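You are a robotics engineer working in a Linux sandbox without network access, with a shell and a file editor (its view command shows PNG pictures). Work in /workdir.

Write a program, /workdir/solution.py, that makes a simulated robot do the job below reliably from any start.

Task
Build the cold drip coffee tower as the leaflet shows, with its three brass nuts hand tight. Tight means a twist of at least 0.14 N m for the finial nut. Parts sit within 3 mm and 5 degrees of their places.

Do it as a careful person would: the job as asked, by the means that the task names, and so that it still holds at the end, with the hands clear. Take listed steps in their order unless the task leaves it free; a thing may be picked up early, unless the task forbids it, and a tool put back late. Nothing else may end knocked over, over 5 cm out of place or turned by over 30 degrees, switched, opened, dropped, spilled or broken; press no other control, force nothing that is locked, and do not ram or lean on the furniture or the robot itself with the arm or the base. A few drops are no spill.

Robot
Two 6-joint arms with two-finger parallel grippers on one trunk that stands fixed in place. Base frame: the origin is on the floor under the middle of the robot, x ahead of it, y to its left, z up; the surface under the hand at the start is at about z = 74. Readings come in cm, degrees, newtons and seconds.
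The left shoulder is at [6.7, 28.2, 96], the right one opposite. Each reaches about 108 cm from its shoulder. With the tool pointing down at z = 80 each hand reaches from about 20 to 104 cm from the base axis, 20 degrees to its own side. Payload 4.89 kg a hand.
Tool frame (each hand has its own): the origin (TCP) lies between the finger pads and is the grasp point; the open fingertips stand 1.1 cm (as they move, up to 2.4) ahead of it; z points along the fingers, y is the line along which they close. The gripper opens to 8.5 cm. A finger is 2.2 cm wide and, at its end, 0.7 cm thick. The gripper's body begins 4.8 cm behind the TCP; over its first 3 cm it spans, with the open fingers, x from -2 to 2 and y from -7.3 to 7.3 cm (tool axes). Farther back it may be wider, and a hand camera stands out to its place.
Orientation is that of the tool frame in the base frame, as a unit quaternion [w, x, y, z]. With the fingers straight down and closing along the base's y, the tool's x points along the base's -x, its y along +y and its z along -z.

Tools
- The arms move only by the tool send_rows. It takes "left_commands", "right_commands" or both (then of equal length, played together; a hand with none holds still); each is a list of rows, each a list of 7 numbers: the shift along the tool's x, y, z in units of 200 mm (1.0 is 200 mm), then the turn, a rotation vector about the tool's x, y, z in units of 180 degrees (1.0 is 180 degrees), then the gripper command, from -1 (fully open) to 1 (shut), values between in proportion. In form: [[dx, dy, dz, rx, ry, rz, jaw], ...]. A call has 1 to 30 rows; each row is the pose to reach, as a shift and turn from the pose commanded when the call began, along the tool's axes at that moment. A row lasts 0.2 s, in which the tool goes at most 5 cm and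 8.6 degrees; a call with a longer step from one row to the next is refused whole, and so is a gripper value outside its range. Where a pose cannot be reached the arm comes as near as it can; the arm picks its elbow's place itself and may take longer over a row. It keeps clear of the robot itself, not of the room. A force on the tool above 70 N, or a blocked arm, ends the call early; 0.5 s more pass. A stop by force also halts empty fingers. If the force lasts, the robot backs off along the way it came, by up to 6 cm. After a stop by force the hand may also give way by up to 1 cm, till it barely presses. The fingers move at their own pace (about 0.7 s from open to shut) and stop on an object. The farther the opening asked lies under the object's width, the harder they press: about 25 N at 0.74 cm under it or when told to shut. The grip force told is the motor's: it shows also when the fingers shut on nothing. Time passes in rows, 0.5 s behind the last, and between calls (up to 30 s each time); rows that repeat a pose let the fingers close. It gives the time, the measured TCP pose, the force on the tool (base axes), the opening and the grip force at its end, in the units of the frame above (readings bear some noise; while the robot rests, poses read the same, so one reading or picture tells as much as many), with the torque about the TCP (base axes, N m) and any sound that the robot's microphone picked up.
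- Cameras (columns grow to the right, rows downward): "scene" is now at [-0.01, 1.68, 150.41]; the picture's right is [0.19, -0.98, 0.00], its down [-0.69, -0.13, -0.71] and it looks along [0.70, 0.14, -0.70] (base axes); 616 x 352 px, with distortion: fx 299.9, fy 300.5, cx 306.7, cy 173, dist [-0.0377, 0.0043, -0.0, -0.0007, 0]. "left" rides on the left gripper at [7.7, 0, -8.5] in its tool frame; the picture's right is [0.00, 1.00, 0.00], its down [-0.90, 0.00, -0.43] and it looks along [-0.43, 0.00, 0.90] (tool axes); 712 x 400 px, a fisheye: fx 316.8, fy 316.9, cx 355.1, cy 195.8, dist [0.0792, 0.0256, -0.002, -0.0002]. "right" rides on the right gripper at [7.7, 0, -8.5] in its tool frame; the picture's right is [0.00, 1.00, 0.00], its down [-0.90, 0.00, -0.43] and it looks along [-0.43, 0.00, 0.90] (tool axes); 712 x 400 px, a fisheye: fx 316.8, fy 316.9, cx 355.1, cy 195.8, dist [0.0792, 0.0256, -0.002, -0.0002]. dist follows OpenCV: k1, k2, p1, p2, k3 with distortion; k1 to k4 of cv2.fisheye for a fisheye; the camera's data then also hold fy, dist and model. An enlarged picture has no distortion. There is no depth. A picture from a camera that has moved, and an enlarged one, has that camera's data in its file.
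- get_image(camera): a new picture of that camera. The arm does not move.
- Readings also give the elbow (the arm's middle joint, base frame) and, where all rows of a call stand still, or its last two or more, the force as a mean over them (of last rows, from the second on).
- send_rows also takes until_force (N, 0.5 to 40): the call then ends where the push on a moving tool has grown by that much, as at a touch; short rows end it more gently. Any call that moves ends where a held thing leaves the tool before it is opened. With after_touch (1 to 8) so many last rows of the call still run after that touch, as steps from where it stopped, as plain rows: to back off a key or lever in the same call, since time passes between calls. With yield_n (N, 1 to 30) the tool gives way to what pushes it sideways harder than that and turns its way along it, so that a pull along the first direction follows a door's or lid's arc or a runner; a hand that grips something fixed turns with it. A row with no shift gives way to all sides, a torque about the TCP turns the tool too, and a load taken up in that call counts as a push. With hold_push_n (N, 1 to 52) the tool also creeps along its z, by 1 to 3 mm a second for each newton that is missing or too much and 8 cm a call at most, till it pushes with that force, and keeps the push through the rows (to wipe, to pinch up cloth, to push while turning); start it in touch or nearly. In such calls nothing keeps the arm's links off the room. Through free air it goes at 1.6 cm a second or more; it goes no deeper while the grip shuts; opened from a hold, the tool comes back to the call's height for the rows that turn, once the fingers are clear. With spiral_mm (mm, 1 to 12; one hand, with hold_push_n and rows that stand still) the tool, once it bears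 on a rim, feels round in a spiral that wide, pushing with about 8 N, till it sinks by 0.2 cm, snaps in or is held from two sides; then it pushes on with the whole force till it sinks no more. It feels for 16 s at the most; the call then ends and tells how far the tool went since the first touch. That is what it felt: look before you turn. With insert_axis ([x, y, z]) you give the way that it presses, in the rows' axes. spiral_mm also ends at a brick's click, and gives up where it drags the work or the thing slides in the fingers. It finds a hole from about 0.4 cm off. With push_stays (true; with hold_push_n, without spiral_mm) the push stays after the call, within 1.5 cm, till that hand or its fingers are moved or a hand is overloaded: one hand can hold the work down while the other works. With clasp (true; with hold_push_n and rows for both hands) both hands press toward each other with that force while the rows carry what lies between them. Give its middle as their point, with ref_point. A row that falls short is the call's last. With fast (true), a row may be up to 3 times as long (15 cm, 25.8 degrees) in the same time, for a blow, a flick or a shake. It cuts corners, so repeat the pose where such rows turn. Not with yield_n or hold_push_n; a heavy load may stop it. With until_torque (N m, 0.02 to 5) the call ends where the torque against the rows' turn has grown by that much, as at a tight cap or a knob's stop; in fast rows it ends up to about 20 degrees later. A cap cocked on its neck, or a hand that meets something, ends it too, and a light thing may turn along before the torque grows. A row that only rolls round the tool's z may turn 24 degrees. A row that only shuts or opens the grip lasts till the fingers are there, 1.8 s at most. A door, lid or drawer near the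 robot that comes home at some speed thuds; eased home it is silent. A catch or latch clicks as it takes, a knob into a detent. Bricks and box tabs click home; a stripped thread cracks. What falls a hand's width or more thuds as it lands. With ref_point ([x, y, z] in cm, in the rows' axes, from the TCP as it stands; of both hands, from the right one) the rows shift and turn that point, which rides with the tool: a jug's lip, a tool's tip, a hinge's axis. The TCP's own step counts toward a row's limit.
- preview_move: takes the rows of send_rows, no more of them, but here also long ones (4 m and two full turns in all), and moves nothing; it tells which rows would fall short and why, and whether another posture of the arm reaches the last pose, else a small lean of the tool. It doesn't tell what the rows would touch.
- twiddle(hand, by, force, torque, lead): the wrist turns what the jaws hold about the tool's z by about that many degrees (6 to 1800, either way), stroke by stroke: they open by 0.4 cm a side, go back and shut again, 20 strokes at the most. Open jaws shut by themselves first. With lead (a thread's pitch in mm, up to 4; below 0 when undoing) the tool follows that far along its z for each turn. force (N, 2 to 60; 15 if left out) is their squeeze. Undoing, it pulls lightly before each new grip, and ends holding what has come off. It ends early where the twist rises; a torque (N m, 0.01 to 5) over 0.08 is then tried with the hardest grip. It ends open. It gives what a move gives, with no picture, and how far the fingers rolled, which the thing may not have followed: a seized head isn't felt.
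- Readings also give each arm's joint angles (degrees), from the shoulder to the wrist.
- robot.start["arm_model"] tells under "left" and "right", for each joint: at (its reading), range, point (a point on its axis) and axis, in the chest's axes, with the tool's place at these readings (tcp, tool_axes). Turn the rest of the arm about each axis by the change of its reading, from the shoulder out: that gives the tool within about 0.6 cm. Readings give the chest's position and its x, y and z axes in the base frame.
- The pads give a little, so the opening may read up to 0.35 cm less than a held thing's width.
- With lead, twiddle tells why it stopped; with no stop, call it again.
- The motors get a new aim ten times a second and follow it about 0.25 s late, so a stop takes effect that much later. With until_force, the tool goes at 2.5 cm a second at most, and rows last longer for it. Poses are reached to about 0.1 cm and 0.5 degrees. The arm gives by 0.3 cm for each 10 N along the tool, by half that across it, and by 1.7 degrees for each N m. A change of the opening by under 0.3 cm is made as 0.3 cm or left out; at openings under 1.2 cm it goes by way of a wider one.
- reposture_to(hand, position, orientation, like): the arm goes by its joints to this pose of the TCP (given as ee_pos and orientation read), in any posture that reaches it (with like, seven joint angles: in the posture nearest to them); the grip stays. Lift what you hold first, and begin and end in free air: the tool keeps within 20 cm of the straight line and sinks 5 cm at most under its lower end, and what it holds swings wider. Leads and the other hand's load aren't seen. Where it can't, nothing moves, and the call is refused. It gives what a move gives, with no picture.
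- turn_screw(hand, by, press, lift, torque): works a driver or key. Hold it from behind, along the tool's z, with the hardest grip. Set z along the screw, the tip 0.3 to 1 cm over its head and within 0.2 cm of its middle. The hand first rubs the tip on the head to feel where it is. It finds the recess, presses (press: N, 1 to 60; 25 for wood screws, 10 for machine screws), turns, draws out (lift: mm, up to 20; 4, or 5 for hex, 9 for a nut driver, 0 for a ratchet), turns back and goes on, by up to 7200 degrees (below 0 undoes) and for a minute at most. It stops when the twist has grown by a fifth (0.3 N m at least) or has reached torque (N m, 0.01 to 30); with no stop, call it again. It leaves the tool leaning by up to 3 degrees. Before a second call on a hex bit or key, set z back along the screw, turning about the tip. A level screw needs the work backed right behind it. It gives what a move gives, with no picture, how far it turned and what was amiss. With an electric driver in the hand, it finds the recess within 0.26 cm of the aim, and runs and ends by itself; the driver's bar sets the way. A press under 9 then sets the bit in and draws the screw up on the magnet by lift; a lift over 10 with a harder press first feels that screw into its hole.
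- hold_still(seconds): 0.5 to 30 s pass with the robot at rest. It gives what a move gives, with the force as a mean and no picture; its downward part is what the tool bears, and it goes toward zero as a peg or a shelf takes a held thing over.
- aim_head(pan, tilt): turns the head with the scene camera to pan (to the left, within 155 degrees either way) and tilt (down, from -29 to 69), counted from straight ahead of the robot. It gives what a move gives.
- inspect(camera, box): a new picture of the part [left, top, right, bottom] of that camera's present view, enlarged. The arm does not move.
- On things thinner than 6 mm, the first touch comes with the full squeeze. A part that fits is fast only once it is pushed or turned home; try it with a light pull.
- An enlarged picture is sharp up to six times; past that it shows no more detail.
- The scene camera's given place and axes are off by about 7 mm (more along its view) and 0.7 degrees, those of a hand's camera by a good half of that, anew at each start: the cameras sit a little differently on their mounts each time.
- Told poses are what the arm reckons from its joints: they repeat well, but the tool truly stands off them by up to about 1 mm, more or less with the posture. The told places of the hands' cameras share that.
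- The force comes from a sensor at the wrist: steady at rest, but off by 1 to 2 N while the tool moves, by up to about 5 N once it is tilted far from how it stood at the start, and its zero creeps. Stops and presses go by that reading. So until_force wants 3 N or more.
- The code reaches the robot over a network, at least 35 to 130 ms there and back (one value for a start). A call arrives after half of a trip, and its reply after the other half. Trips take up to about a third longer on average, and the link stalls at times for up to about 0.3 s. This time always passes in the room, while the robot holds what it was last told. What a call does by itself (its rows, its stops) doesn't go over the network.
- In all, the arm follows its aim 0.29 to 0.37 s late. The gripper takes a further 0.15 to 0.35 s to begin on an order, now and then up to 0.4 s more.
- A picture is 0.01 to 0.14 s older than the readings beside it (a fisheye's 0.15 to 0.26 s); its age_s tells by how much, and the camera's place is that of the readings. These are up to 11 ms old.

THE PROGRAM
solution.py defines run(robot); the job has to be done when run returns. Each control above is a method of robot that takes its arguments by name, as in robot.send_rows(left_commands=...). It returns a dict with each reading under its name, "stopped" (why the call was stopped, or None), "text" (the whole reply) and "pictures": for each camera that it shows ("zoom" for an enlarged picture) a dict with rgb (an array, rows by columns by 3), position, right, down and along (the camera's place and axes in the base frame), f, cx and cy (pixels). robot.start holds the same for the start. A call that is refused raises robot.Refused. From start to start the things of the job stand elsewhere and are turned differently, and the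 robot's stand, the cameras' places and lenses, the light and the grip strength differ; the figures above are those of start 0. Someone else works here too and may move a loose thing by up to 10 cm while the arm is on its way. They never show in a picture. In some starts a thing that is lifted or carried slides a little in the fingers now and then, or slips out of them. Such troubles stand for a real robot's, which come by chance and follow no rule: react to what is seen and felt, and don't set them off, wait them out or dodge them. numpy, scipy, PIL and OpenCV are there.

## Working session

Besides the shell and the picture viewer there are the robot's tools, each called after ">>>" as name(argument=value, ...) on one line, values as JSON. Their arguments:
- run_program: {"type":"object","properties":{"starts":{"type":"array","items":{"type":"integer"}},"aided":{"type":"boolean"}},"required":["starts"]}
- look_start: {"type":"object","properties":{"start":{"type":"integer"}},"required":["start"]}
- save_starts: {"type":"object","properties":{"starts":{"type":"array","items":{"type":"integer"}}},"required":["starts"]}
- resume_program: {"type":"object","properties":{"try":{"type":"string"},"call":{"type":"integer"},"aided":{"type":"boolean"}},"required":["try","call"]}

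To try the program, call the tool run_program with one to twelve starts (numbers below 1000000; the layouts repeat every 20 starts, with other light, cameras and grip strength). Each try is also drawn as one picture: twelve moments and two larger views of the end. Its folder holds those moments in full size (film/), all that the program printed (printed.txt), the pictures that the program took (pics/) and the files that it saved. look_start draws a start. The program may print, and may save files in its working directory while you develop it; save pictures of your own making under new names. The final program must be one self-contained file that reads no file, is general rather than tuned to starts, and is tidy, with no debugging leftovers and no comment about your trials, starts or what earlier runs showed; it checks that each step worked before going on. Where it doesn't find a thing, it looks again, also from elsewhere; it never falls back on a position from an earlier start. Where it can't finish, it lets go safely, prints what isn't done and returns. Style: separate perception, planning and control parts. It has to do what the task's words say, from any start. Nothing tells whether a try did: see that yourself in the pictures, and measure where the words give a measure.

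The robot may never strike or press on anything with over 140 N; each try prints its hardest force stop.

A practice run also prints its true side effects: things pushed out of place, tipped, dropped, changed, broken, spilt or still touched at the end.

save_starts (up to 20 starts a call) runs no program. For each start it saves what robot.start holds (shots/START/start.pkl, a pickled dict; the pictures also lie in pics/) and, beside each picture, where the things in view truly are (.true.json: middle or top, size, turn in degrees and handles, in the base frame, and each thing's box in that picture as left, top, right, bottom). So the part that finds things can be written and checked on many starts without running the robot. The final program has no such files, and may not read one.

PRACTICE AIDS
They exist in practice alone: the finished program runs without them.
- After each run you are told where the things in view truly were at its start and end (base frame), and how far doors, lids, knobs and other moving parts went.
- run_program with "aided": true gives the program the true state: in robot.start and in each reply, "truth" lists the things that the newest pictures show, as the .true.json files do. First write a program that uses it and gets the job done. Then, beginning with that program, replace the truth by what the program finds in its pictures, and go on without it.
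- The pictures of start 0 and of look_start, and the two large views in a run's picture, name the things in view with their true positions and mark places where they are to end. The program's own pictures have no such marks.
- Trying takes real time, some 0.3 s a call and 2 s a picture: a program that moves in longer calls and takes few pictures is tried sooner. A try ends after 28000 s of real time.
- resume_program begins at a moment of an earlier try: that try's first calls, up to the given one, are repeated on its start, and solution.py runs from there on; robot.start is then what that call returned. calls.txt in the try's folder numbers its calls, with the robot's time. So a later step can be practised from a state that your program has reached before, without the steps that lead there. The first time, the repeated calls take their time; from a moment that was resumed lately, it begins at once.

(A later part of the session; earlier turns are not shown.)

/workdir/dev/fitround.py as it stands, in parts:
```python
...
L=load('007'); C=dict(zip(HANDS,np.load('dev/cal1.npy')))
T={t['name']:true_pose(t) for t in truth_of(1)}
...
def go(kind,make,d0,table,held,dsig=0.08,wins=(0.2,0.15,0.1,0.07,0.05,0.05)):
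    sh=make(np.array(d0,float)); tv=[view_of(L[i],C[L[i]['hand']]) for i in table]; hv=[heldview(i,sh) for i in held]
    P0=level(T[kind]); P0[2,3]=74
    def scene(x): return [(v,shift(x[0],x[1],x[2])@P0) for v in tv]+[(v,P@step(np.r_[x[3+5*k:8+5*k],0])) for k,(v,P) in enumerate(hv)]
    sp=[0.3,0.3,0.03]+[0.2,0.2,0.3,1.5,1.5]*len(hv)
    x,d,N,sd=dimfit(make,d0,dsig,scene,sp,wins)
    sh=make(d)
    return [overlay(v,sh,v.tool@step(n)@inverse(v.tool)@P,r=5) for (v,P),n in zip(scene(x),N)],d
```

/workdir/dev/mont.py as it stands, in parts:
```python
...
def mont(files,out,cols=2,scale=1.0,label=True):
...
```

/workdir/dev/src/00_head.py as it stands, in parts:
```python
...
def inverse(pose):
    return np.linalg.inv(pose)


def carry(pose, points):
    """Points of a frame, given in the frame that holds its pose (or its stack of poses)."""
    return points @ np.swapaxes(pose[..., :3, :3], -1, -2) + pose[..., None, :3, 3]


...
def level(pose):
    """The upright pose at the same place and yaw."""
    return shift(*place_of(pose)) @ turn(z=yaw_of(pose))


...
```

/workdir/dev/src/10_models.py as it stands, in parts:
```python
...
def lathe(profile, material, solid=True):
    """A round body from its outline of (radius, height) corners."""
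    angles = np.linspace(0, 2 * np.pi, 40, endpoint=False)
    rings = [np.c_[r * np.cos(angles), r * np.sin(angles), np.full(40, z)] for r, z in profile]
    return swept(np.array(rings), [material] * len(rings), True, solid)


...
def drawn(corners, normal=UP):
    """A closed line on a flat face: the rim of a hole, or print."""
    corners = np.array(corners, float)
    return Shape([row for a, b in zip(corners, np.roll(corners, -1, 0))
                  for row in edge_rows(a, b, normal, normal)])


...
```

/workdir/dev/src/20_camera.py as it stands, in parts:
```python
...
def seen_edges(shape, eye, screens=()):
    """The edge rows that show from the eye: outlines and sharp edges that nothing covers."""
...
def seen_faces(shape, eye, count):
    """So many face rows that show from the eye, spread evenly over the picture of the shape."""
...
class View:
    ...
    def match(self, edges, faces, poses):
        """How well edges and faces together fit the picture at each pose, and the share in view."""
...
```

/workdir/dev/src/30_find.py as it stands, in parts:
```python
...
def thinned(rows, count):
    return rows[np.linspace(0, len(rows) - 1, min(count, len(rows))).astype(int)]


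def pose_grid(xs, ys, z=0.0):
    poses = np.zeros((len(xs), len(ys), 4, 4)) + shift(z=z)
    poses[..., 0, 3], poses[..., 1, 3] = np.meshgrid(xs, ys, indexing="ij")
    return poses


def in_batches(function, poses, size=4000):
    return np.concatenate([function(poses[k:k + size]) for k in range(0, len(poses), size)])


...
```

View /tmp/a.png

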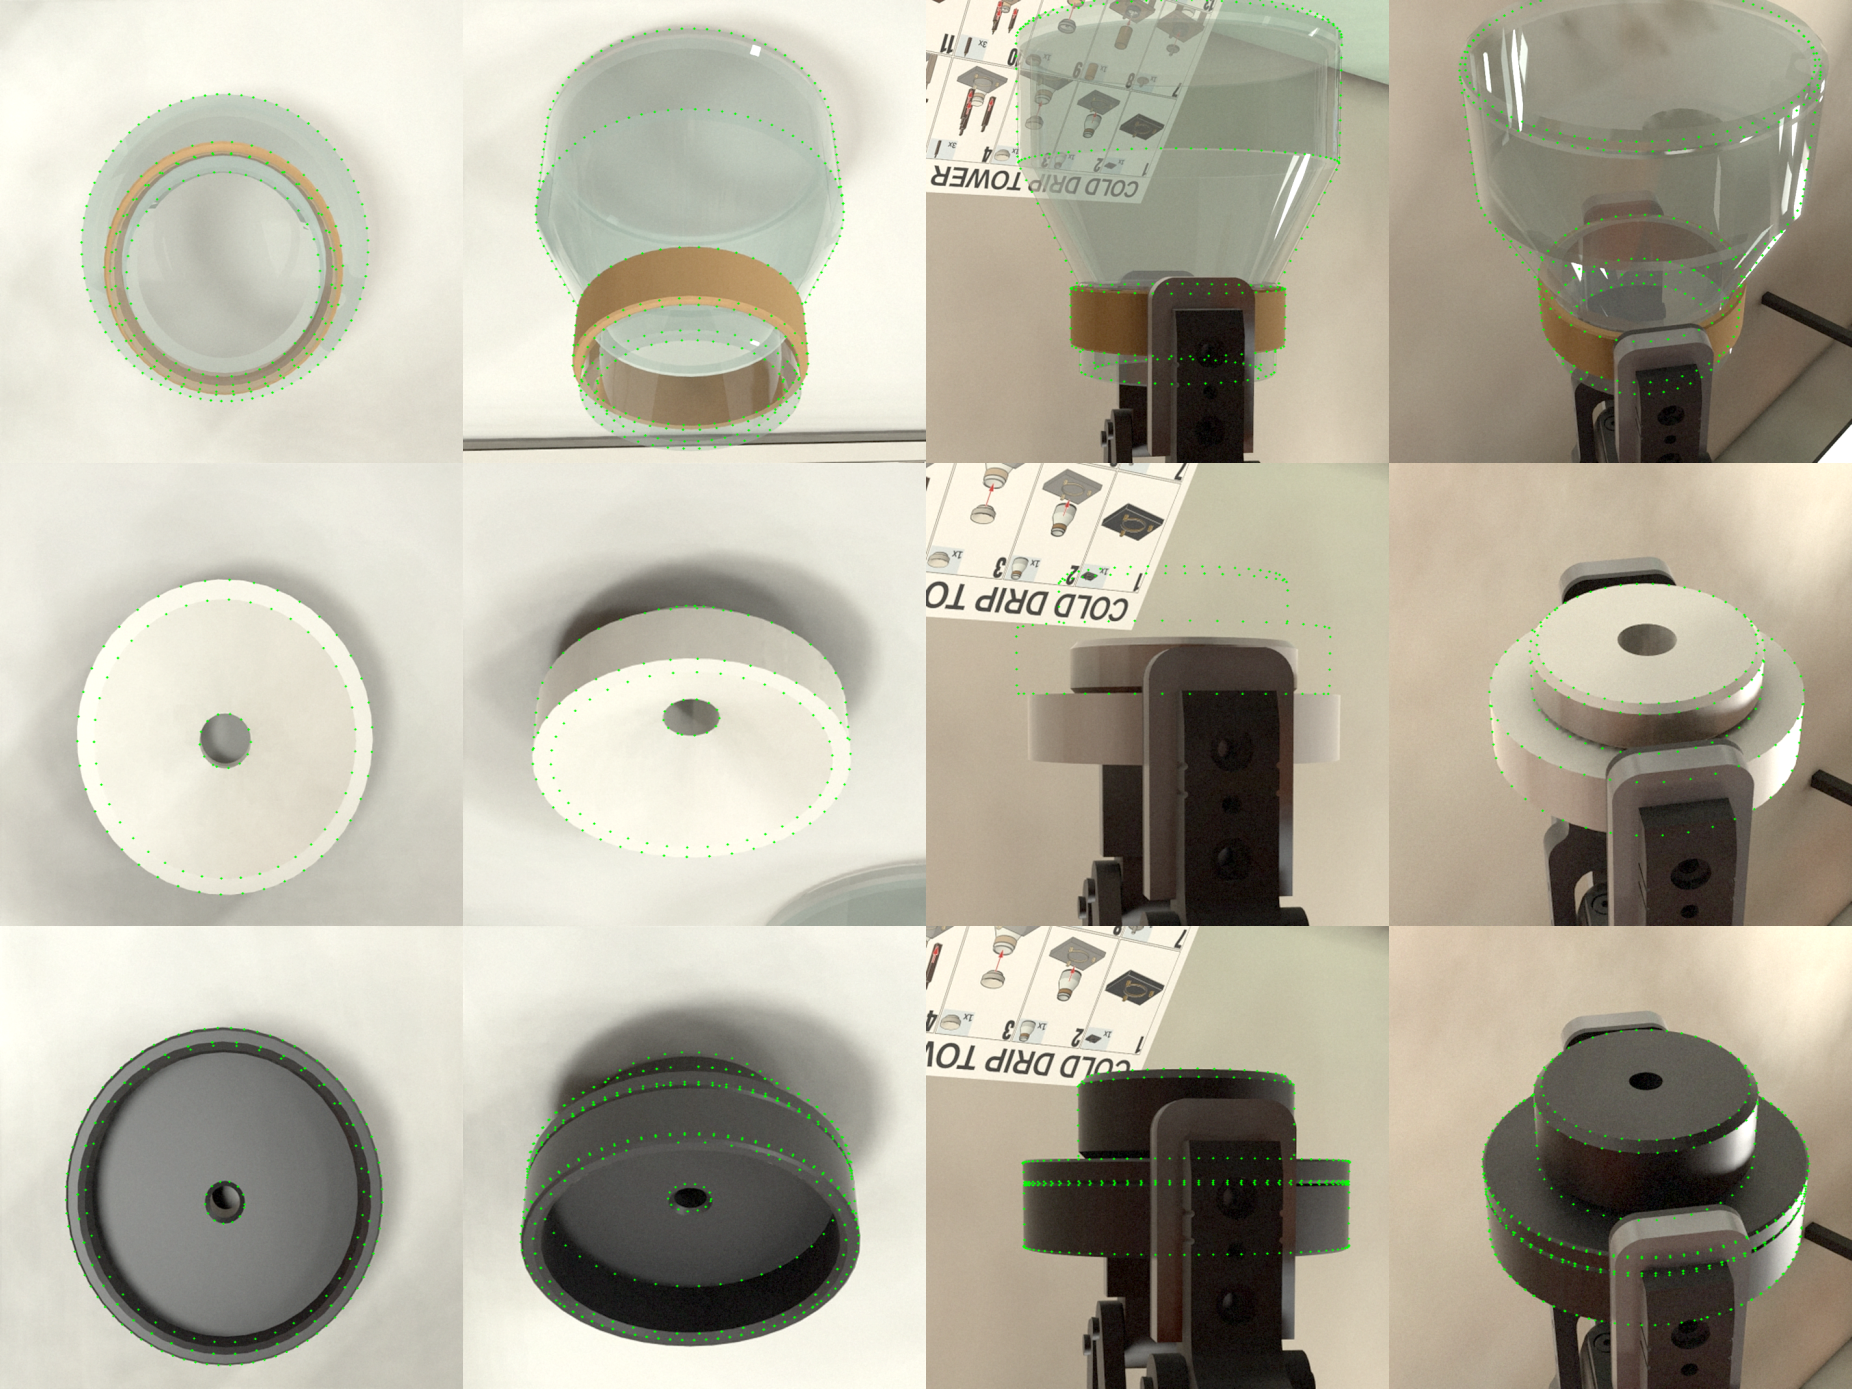

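```bash
cd /workdir; cat > /tmp/f.py <<'E'
exec(open('/workdir/dev/fitround.py').read())
ims=[]
W=(0.1,0.07,0.05,0.04,0.03,0.03)
def holder(d):
    r0,z1,R,H,ri,ci,zf,rh,co,zg=d; ch=0.15
    return lathe([(0,0),(r0-ch,0),(r0,ch),(r0,z1),(R-co,z1),(R,z1+co),(R,zg-0.03),(R-0.03,zg),(R,zg+0.03),(R,H-co),(R-co,H),(ri+ci,H),(ri,H-ci),(ri,zf),(rh,zf),(rh-0.08,zf-0.5)],BLACK)
ims+=go('filter holder',holder,[1.97,1.5,3,3.1,2.68,0.06,1.9,0.38,0.06,1.9],[10,11],[13,14],0.03,W)[0]
def disc(d):
    R,c,h,rm,rk,H,ck=d
    return lathe([(0,0),(R-c,0),(R,c),(R,h-c),(R-c,h),(rk,h),(rk,H-ck),(rk-ck,H),(0,H)],STEEL)+drawn(np.c_[rm*np.cos(A),rm*np.sin(A),np.full(40,h)])
A=np.linspace(0,2*np.pi,40,endpoint=False)
ims+=go('filter disc',disc,[2.55,0.1,0.4,2.2,0.6,2.2,0.1],[15,16],[18,19],0.05,W)[0]
def spreader(d):
    r0,z1,R,H,ri,ci,zf,rh,co,zg=d; ch=0.1
    return lathe([(0,0),(r0-ch,0),(r0,ch),(r0,z1),(R-co,z1),(R,z1+co),(R,zg-0.03),(R-0.03,zg),(R,zg+0.03),(R,H-co),(R-co,H),(ri+ci,H),(ri,H-ci),(ri,zf),(rh,zf),(rh-0.08,zf-0.4)],STEEL)
ims+=go('spreader',spreader,[2.2,0.6,2.7,1.7,2.4,0.05,1.0,0.5,0.05,1.0],[30,31],[33,34],0.05,W)[0]
def valve(d):
    r0,z1,R,z2,rw,H,ri,ci,rh,co=d; ch=0.15
    return lathe([(0,0),(r0-ch,0),(r0,ch),(r0,z1),(R-co,z1),(R,z1+co),(R,z2-co),(R-co,z2),(rw,z2),(rw,H-co),(rw-co,H),(ri+ci,H),(ri,H-ci),(ri,z2),(rh,z2),(rh-0.08,z2-0.4)],BRASS)
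ims+=go('valve',valve,[1.97,1.4,2.5,1.8,2.25,3.4,1.9,0.06,0.3,0.05],[35,36],[38,39],0.05,W)[0]
mont(ims,'/tmp/a.png',4,0.6)
E
time python /tmp/f.py
```

```text
share 0.65 med 0.23 dims [1.975 1.502 2.982 3.107 2.639 0.119 1.906 0.395 0.052 1.905] +- [0.004 0.004 0.005 0.007 0.005 0.003 0.015 0.005 0.002 0.006]
share 0.52 med 0.46 dims [2.573 0.1   0.402 2.189 0.582 2.204 0.073] +- [0.006 0.003 0.006 0.009 0.006 0.017 0.009]
share 0.57 med 0.84 dims [2.202 0.638 2.693 1.688 2.408 0.001 0.992 0.497 0.047 0.992] +- [0.009 0.011 0.007 0.01  0.006 0.008 0.026 0.018 0.007 0.01 ]
share 0.51 med 0.42 dims [1.963 1.393 2.49  1.793 2.241 3.386 1.918 0.068 0.324 0.05 ] +- [0.005 0.005 0.005 0.006 0.004 0.009 0.005 0.007 0.013 0.003]
real	0m14.851s
user	0m21.065s
sys	0m0.153s
```

View /tmp/a.png

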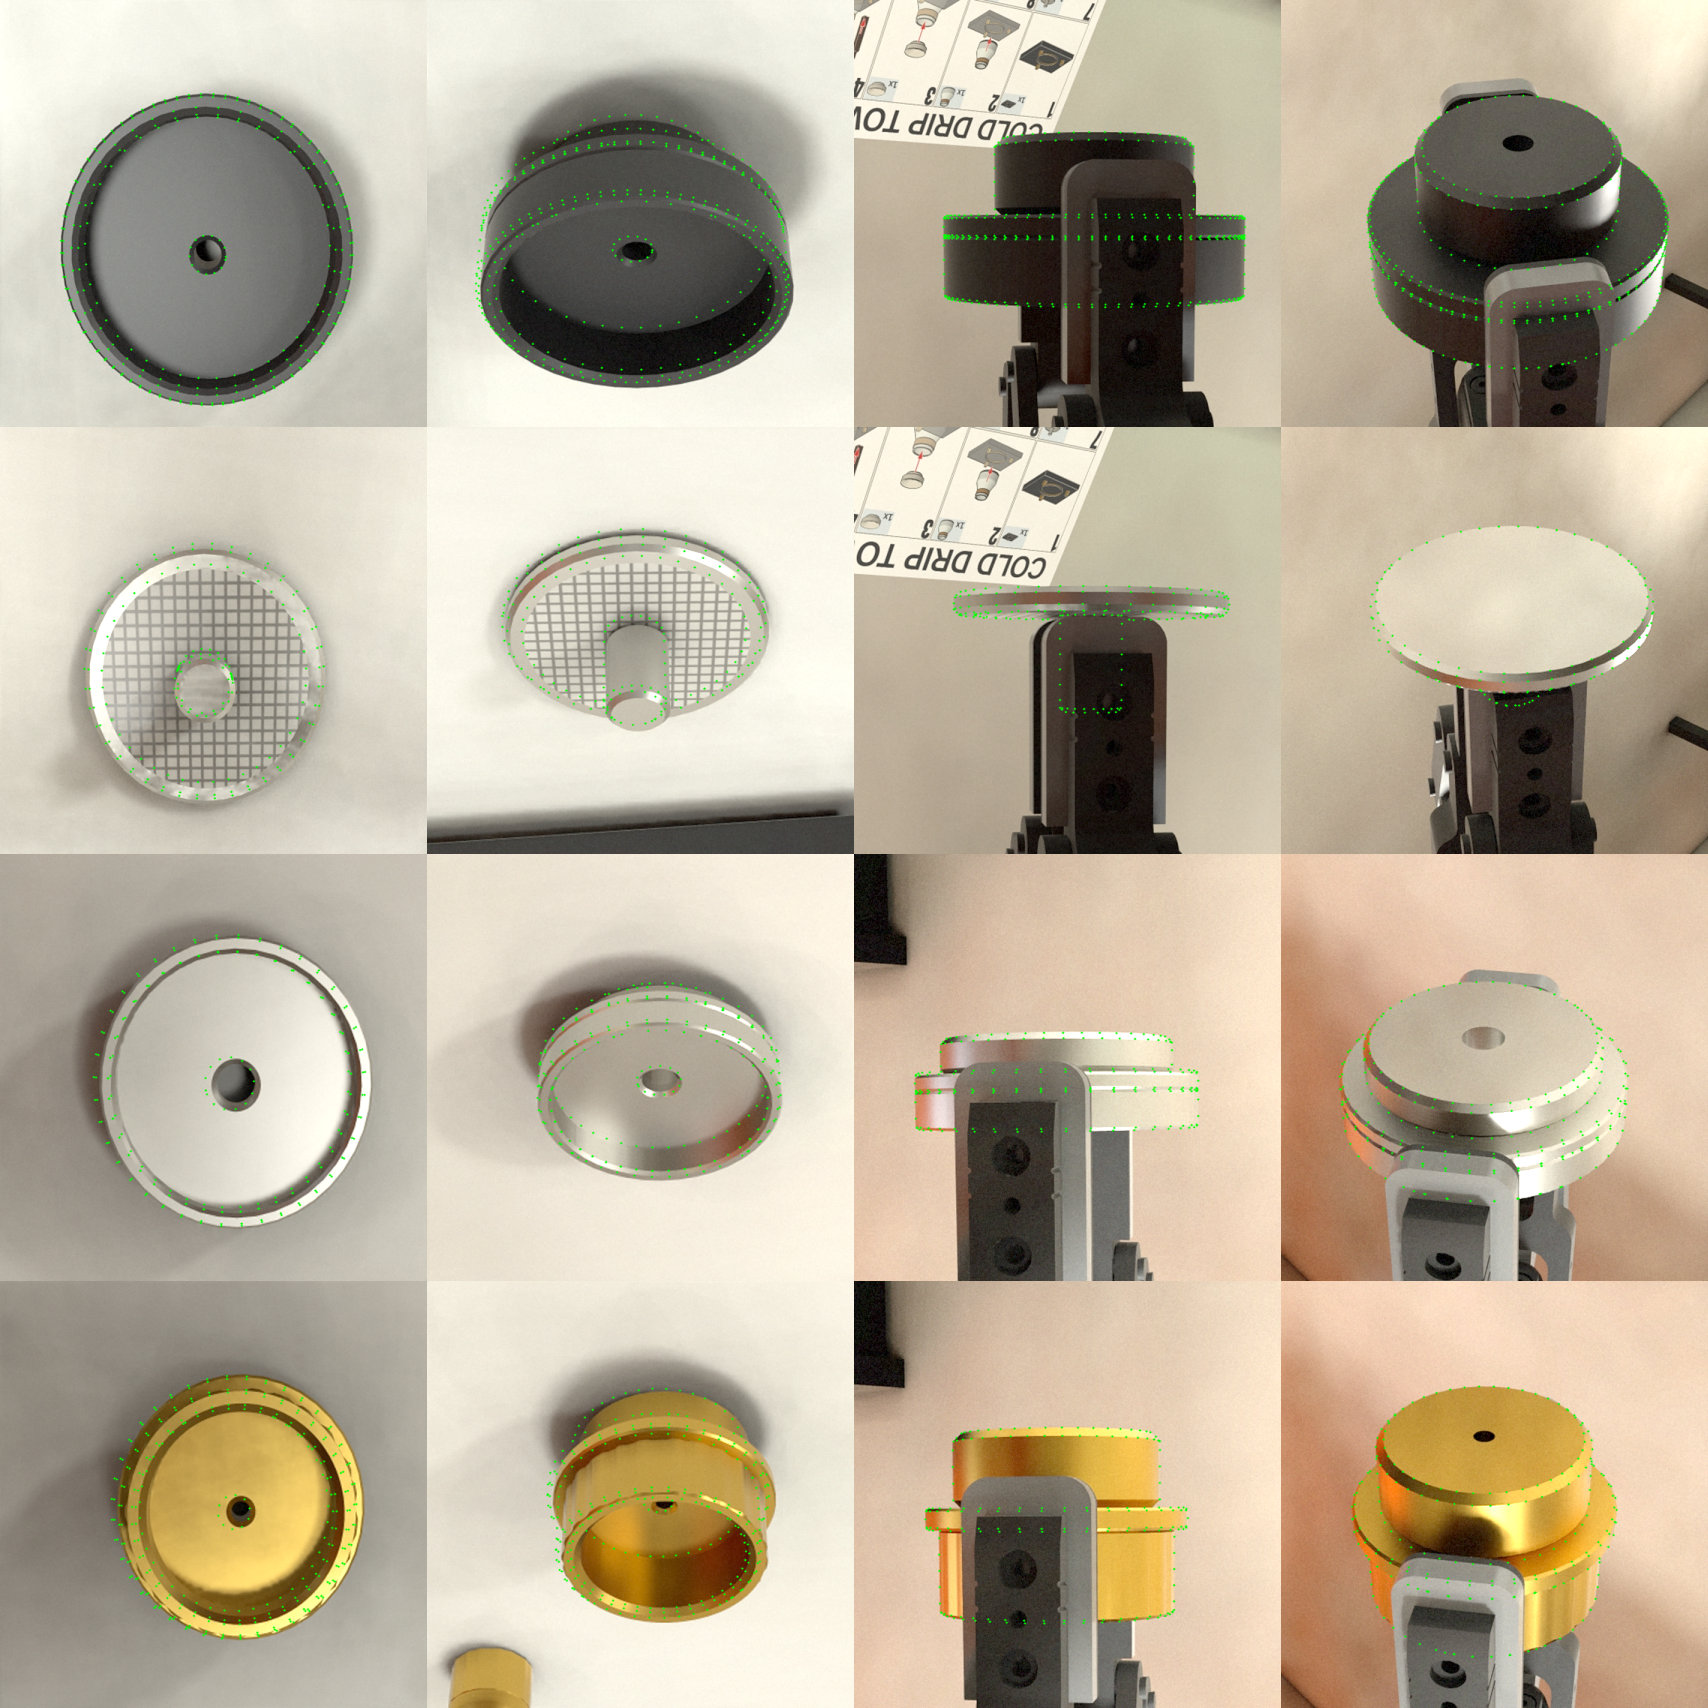

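```bash
cd /workdir; python - <<'E'
s=open('dev/fitround.py').read()
s=s.replace("""    P0=level(T[kind]); P0[2,3]=74
""","""    P0=level(T[kind]); P0[2,3]=74
    o=np.arange(-0.6,0.6,0.015); G=(pose_grid(o,o).reshape(-1,4,4))@P0; sc=0
    for v in tv:
        eye=carry(inverse(P0),v.eye[None])[0]; e,f=thinned(seen_edges(sh,eye),300),seen_faces(sh,eye,20)
        sc=sc+in_batches(lambda P:v.match(e,f,P)[0],G)
    sc=cv2.GaussianBlur(sc.reshape(len(o),len(o)),(0,0),1.5).ravel(); print(kind,(G[sc.argmax()]-P0)[:2,3]); P0=G[sc.argmax()]
""")
open('dev/fitround.py','w').write(s)
E
cat >> /tmp/f.py <<'E'
ims=[ims[k] for k in range(16) if k%4<2]
def nut(d):
    R,c,z1,z2,r3,z3,r4,z4,H=d
    return lathe([(0,0),(R-c,0),(R,c),(R,z1),(R-0.04,z2),(r3,z3),(r4,z4),(0,H)],BRASS)
ims+=go('nut',nut,[1.1,0.05,1.4,1.85,0.85,2.25,0.5,2.58,2.7],[20,21],[23,24],0.05,W)[0]
def lid(d):
    r0,c0,z1,R,z2,c,rk,H,ck=d
    return lathe([(0,0),(r0-c0,0),(r0,c0),(r0,z1),(R-c,z1),(R,z1+c),(R,z2-c),(R-c,z2),(0,z2)],WALNUT)+lathe([(rk,z2),(rk,H-ck),(rk-ck,H),(0,H)],BRASS)
ims+=go('lid',lid,[2.5,0.1,0.8,2.95,1.4,0.1,0.8,2.9,0.15],[40,41],[43,44],0.07,(0.15,)+W)[0]
mont(ims,'/tmp/a.png',4,0.55)
E
time python /tmp/f.py
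```

```text
filter holder [0.225 0.09 ]
share 0.68 med 0.32 dims [1.987 1.509 3.001 3.121 2.658 0.119 1.914 0.397 0.05  1.922] +- [0.004 0.004 0.005 0.006 0.005 0.004 0.009 0.008 0.002 0.006]
filter disc [0.165 0.045]
share 0.87 med 0.17 dims [2.581 0.102 0.406 2.21  0.605 2.21  0.102] +- [0.004 0.002 0.005 0.005 0.003 0.009 0.005]
spreader [0.105 0.06 ]
share 0.69 med 0.45 dims [2.208 0.698 2.71  1.708 2.402 0.079 1.007 0.499 0.052 0.988] +- [0.005 0.005 0.004 0.006 0.004 0.005 0.012 0.007 0.003 0.006]
valve [0.09 0.18]
share 0.7 med 0.24 dims [1.975 1.403 2.507 1.806 2.259 3.414 1.891 0.11  0.298 0.05 ] +- [0.004 0.004 0.004 0.006 0.003 0.007 0.006 0.007 0.008 0.002]
nut [-0.015  0.015]
share 0.73 med 0.38 dims [1.098 0.05  1.4   1.841 0.817 2.229 0.499 2.572 2.7  ] +- [0.003 0.003 0.045 0.015 0.034 0.037 0.008 0.021 0.05 ]
lid [0.03  0.015]
share 0.71 med 0.2 dims [2.527 0.122 0.806 2.952 1.413 0.1   0.802 2.821 0.2  ] +- [0.01  0.007 0.008 0.004 0.01  0.003 0.003 0.012 0.005]
real	0m23.601s
user	0m33.644s
sys	0m0.302s
```

View /tmp/a.png

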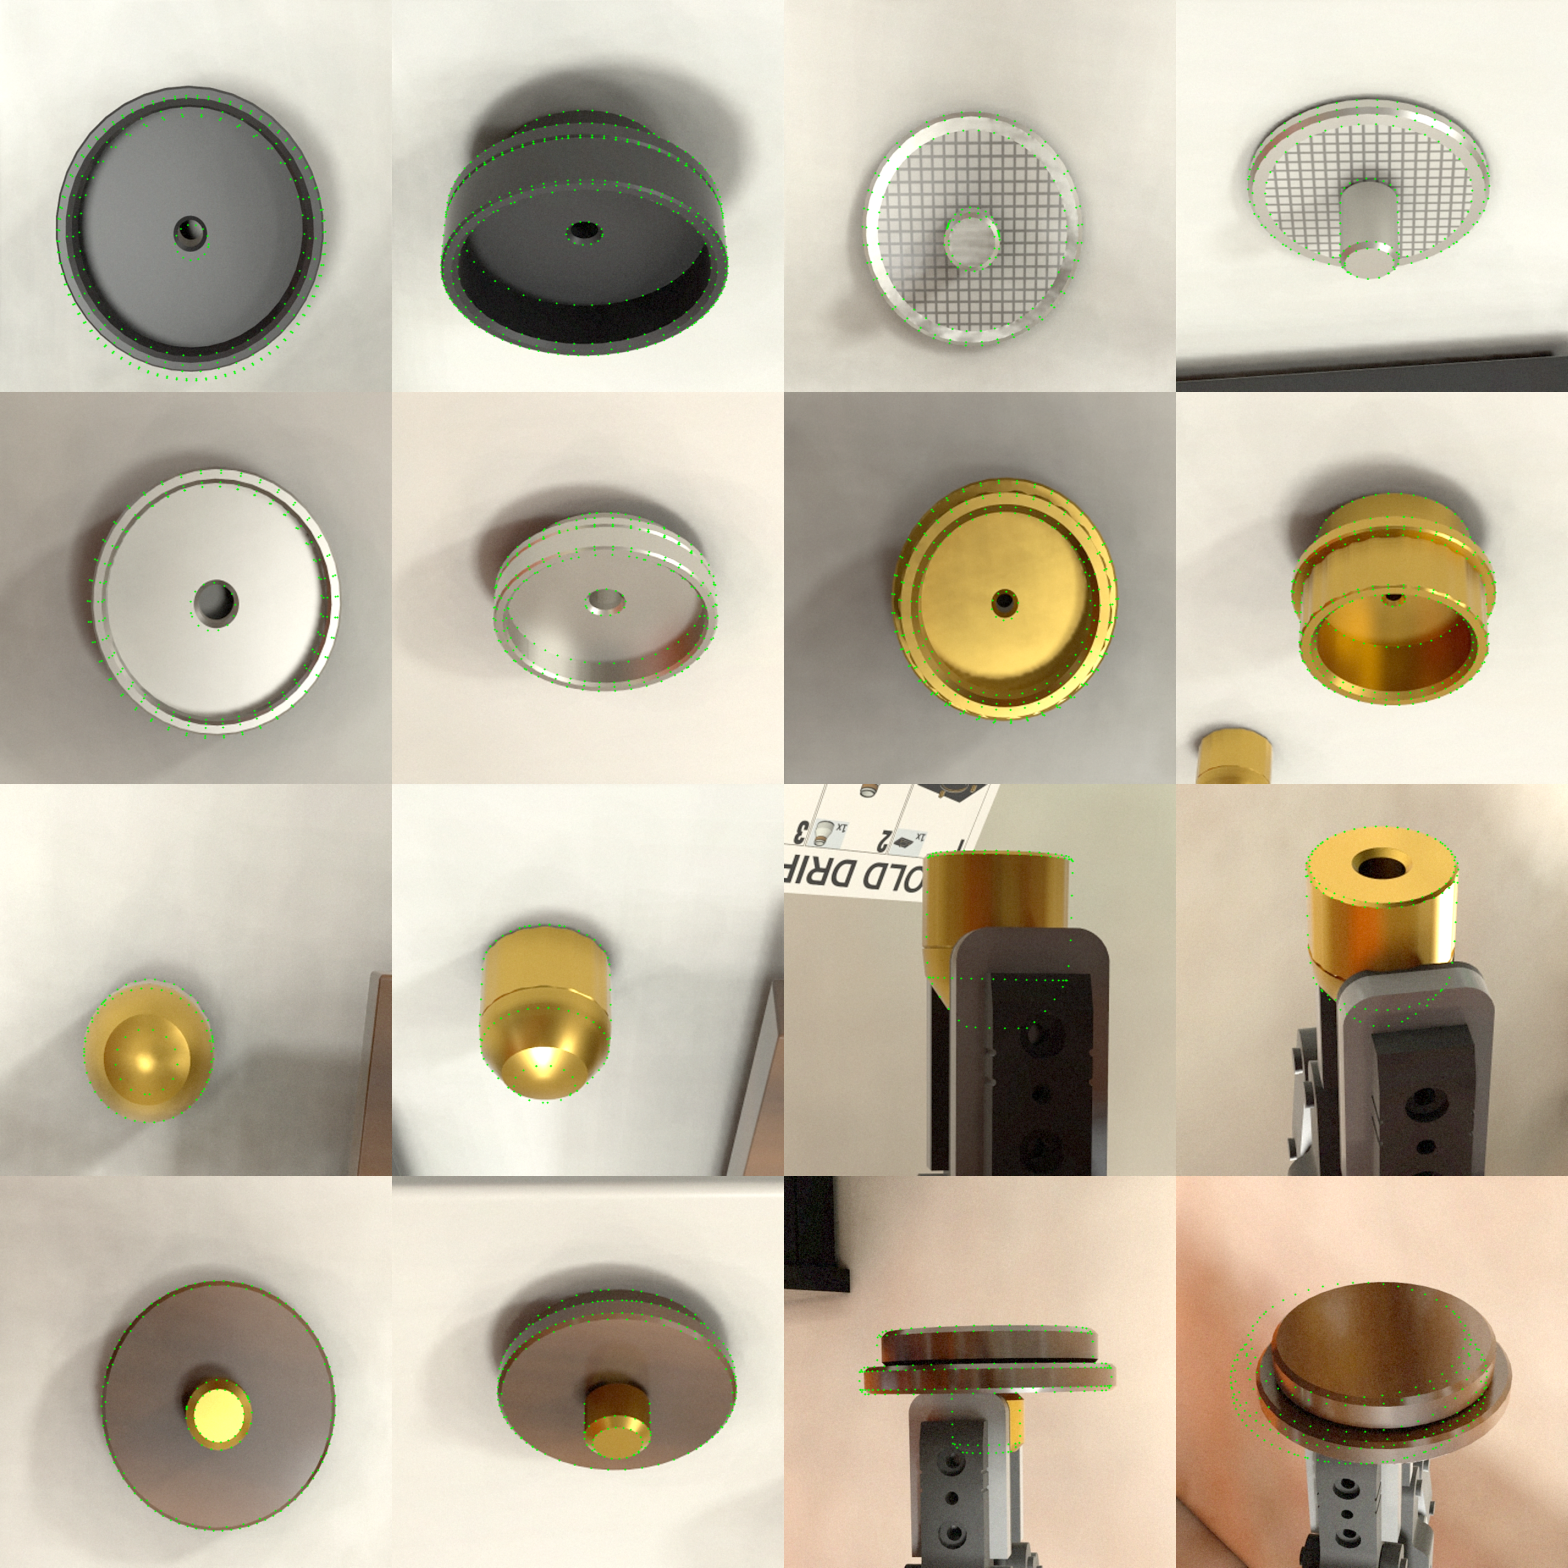

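```bash
cd /workdir; cat > /tmp/f.py <<'E'
exec(open('/workdir/dev/fitround.py').read())
ims=[]
W=(0.1,0.07,0.05,0.04,0.03,0.03)
def barrel(d):
    R,ri,H=d
    return lathe([(ri,0),(R,0),(R,H),(ri,H),(ri,0),(R,0)],AMBER)
ims+=go('barrel',barrel,[2.58,2.3,5.8],[26],[28,29],0.05,W)[0]
def glass(d):
    rn,z1,R,z2,H,ri=d
    return lathe([(0,0),(rn,0),(rn,z1),(R,z2),(R,H),(ri,H),(ri,z2)],GLASS)
ims+=go('water glass',glass,[1.8,1.8,2.95,2.8,9,2.65],[55,56],[],0.15,(0.25,0.2,0.15)+W)[0]
ims+=[L[i]['rgb'][:,:,::-1] for i in (55,56,45,46,48,50,51)]
mont(ims,'/tmp/a.png',4,0.6)
E
time python /tmp/f.py
```

```text
barrel [0.    0.165]
share 0.72 med 0.4 dims [2.61  2.283 5.758] +- [0.005 0.005 0.012]
water glass [0.015 0.195]
share 0.63 med 0.37 dims [1.759 1.703 2.954 2.877 9.033 2.65 ] +- [0.008 0.013 0.007 0.012 0.018 0.006]
real	0m7.094s
user	0m7.311s
sys	0m0.317s
```

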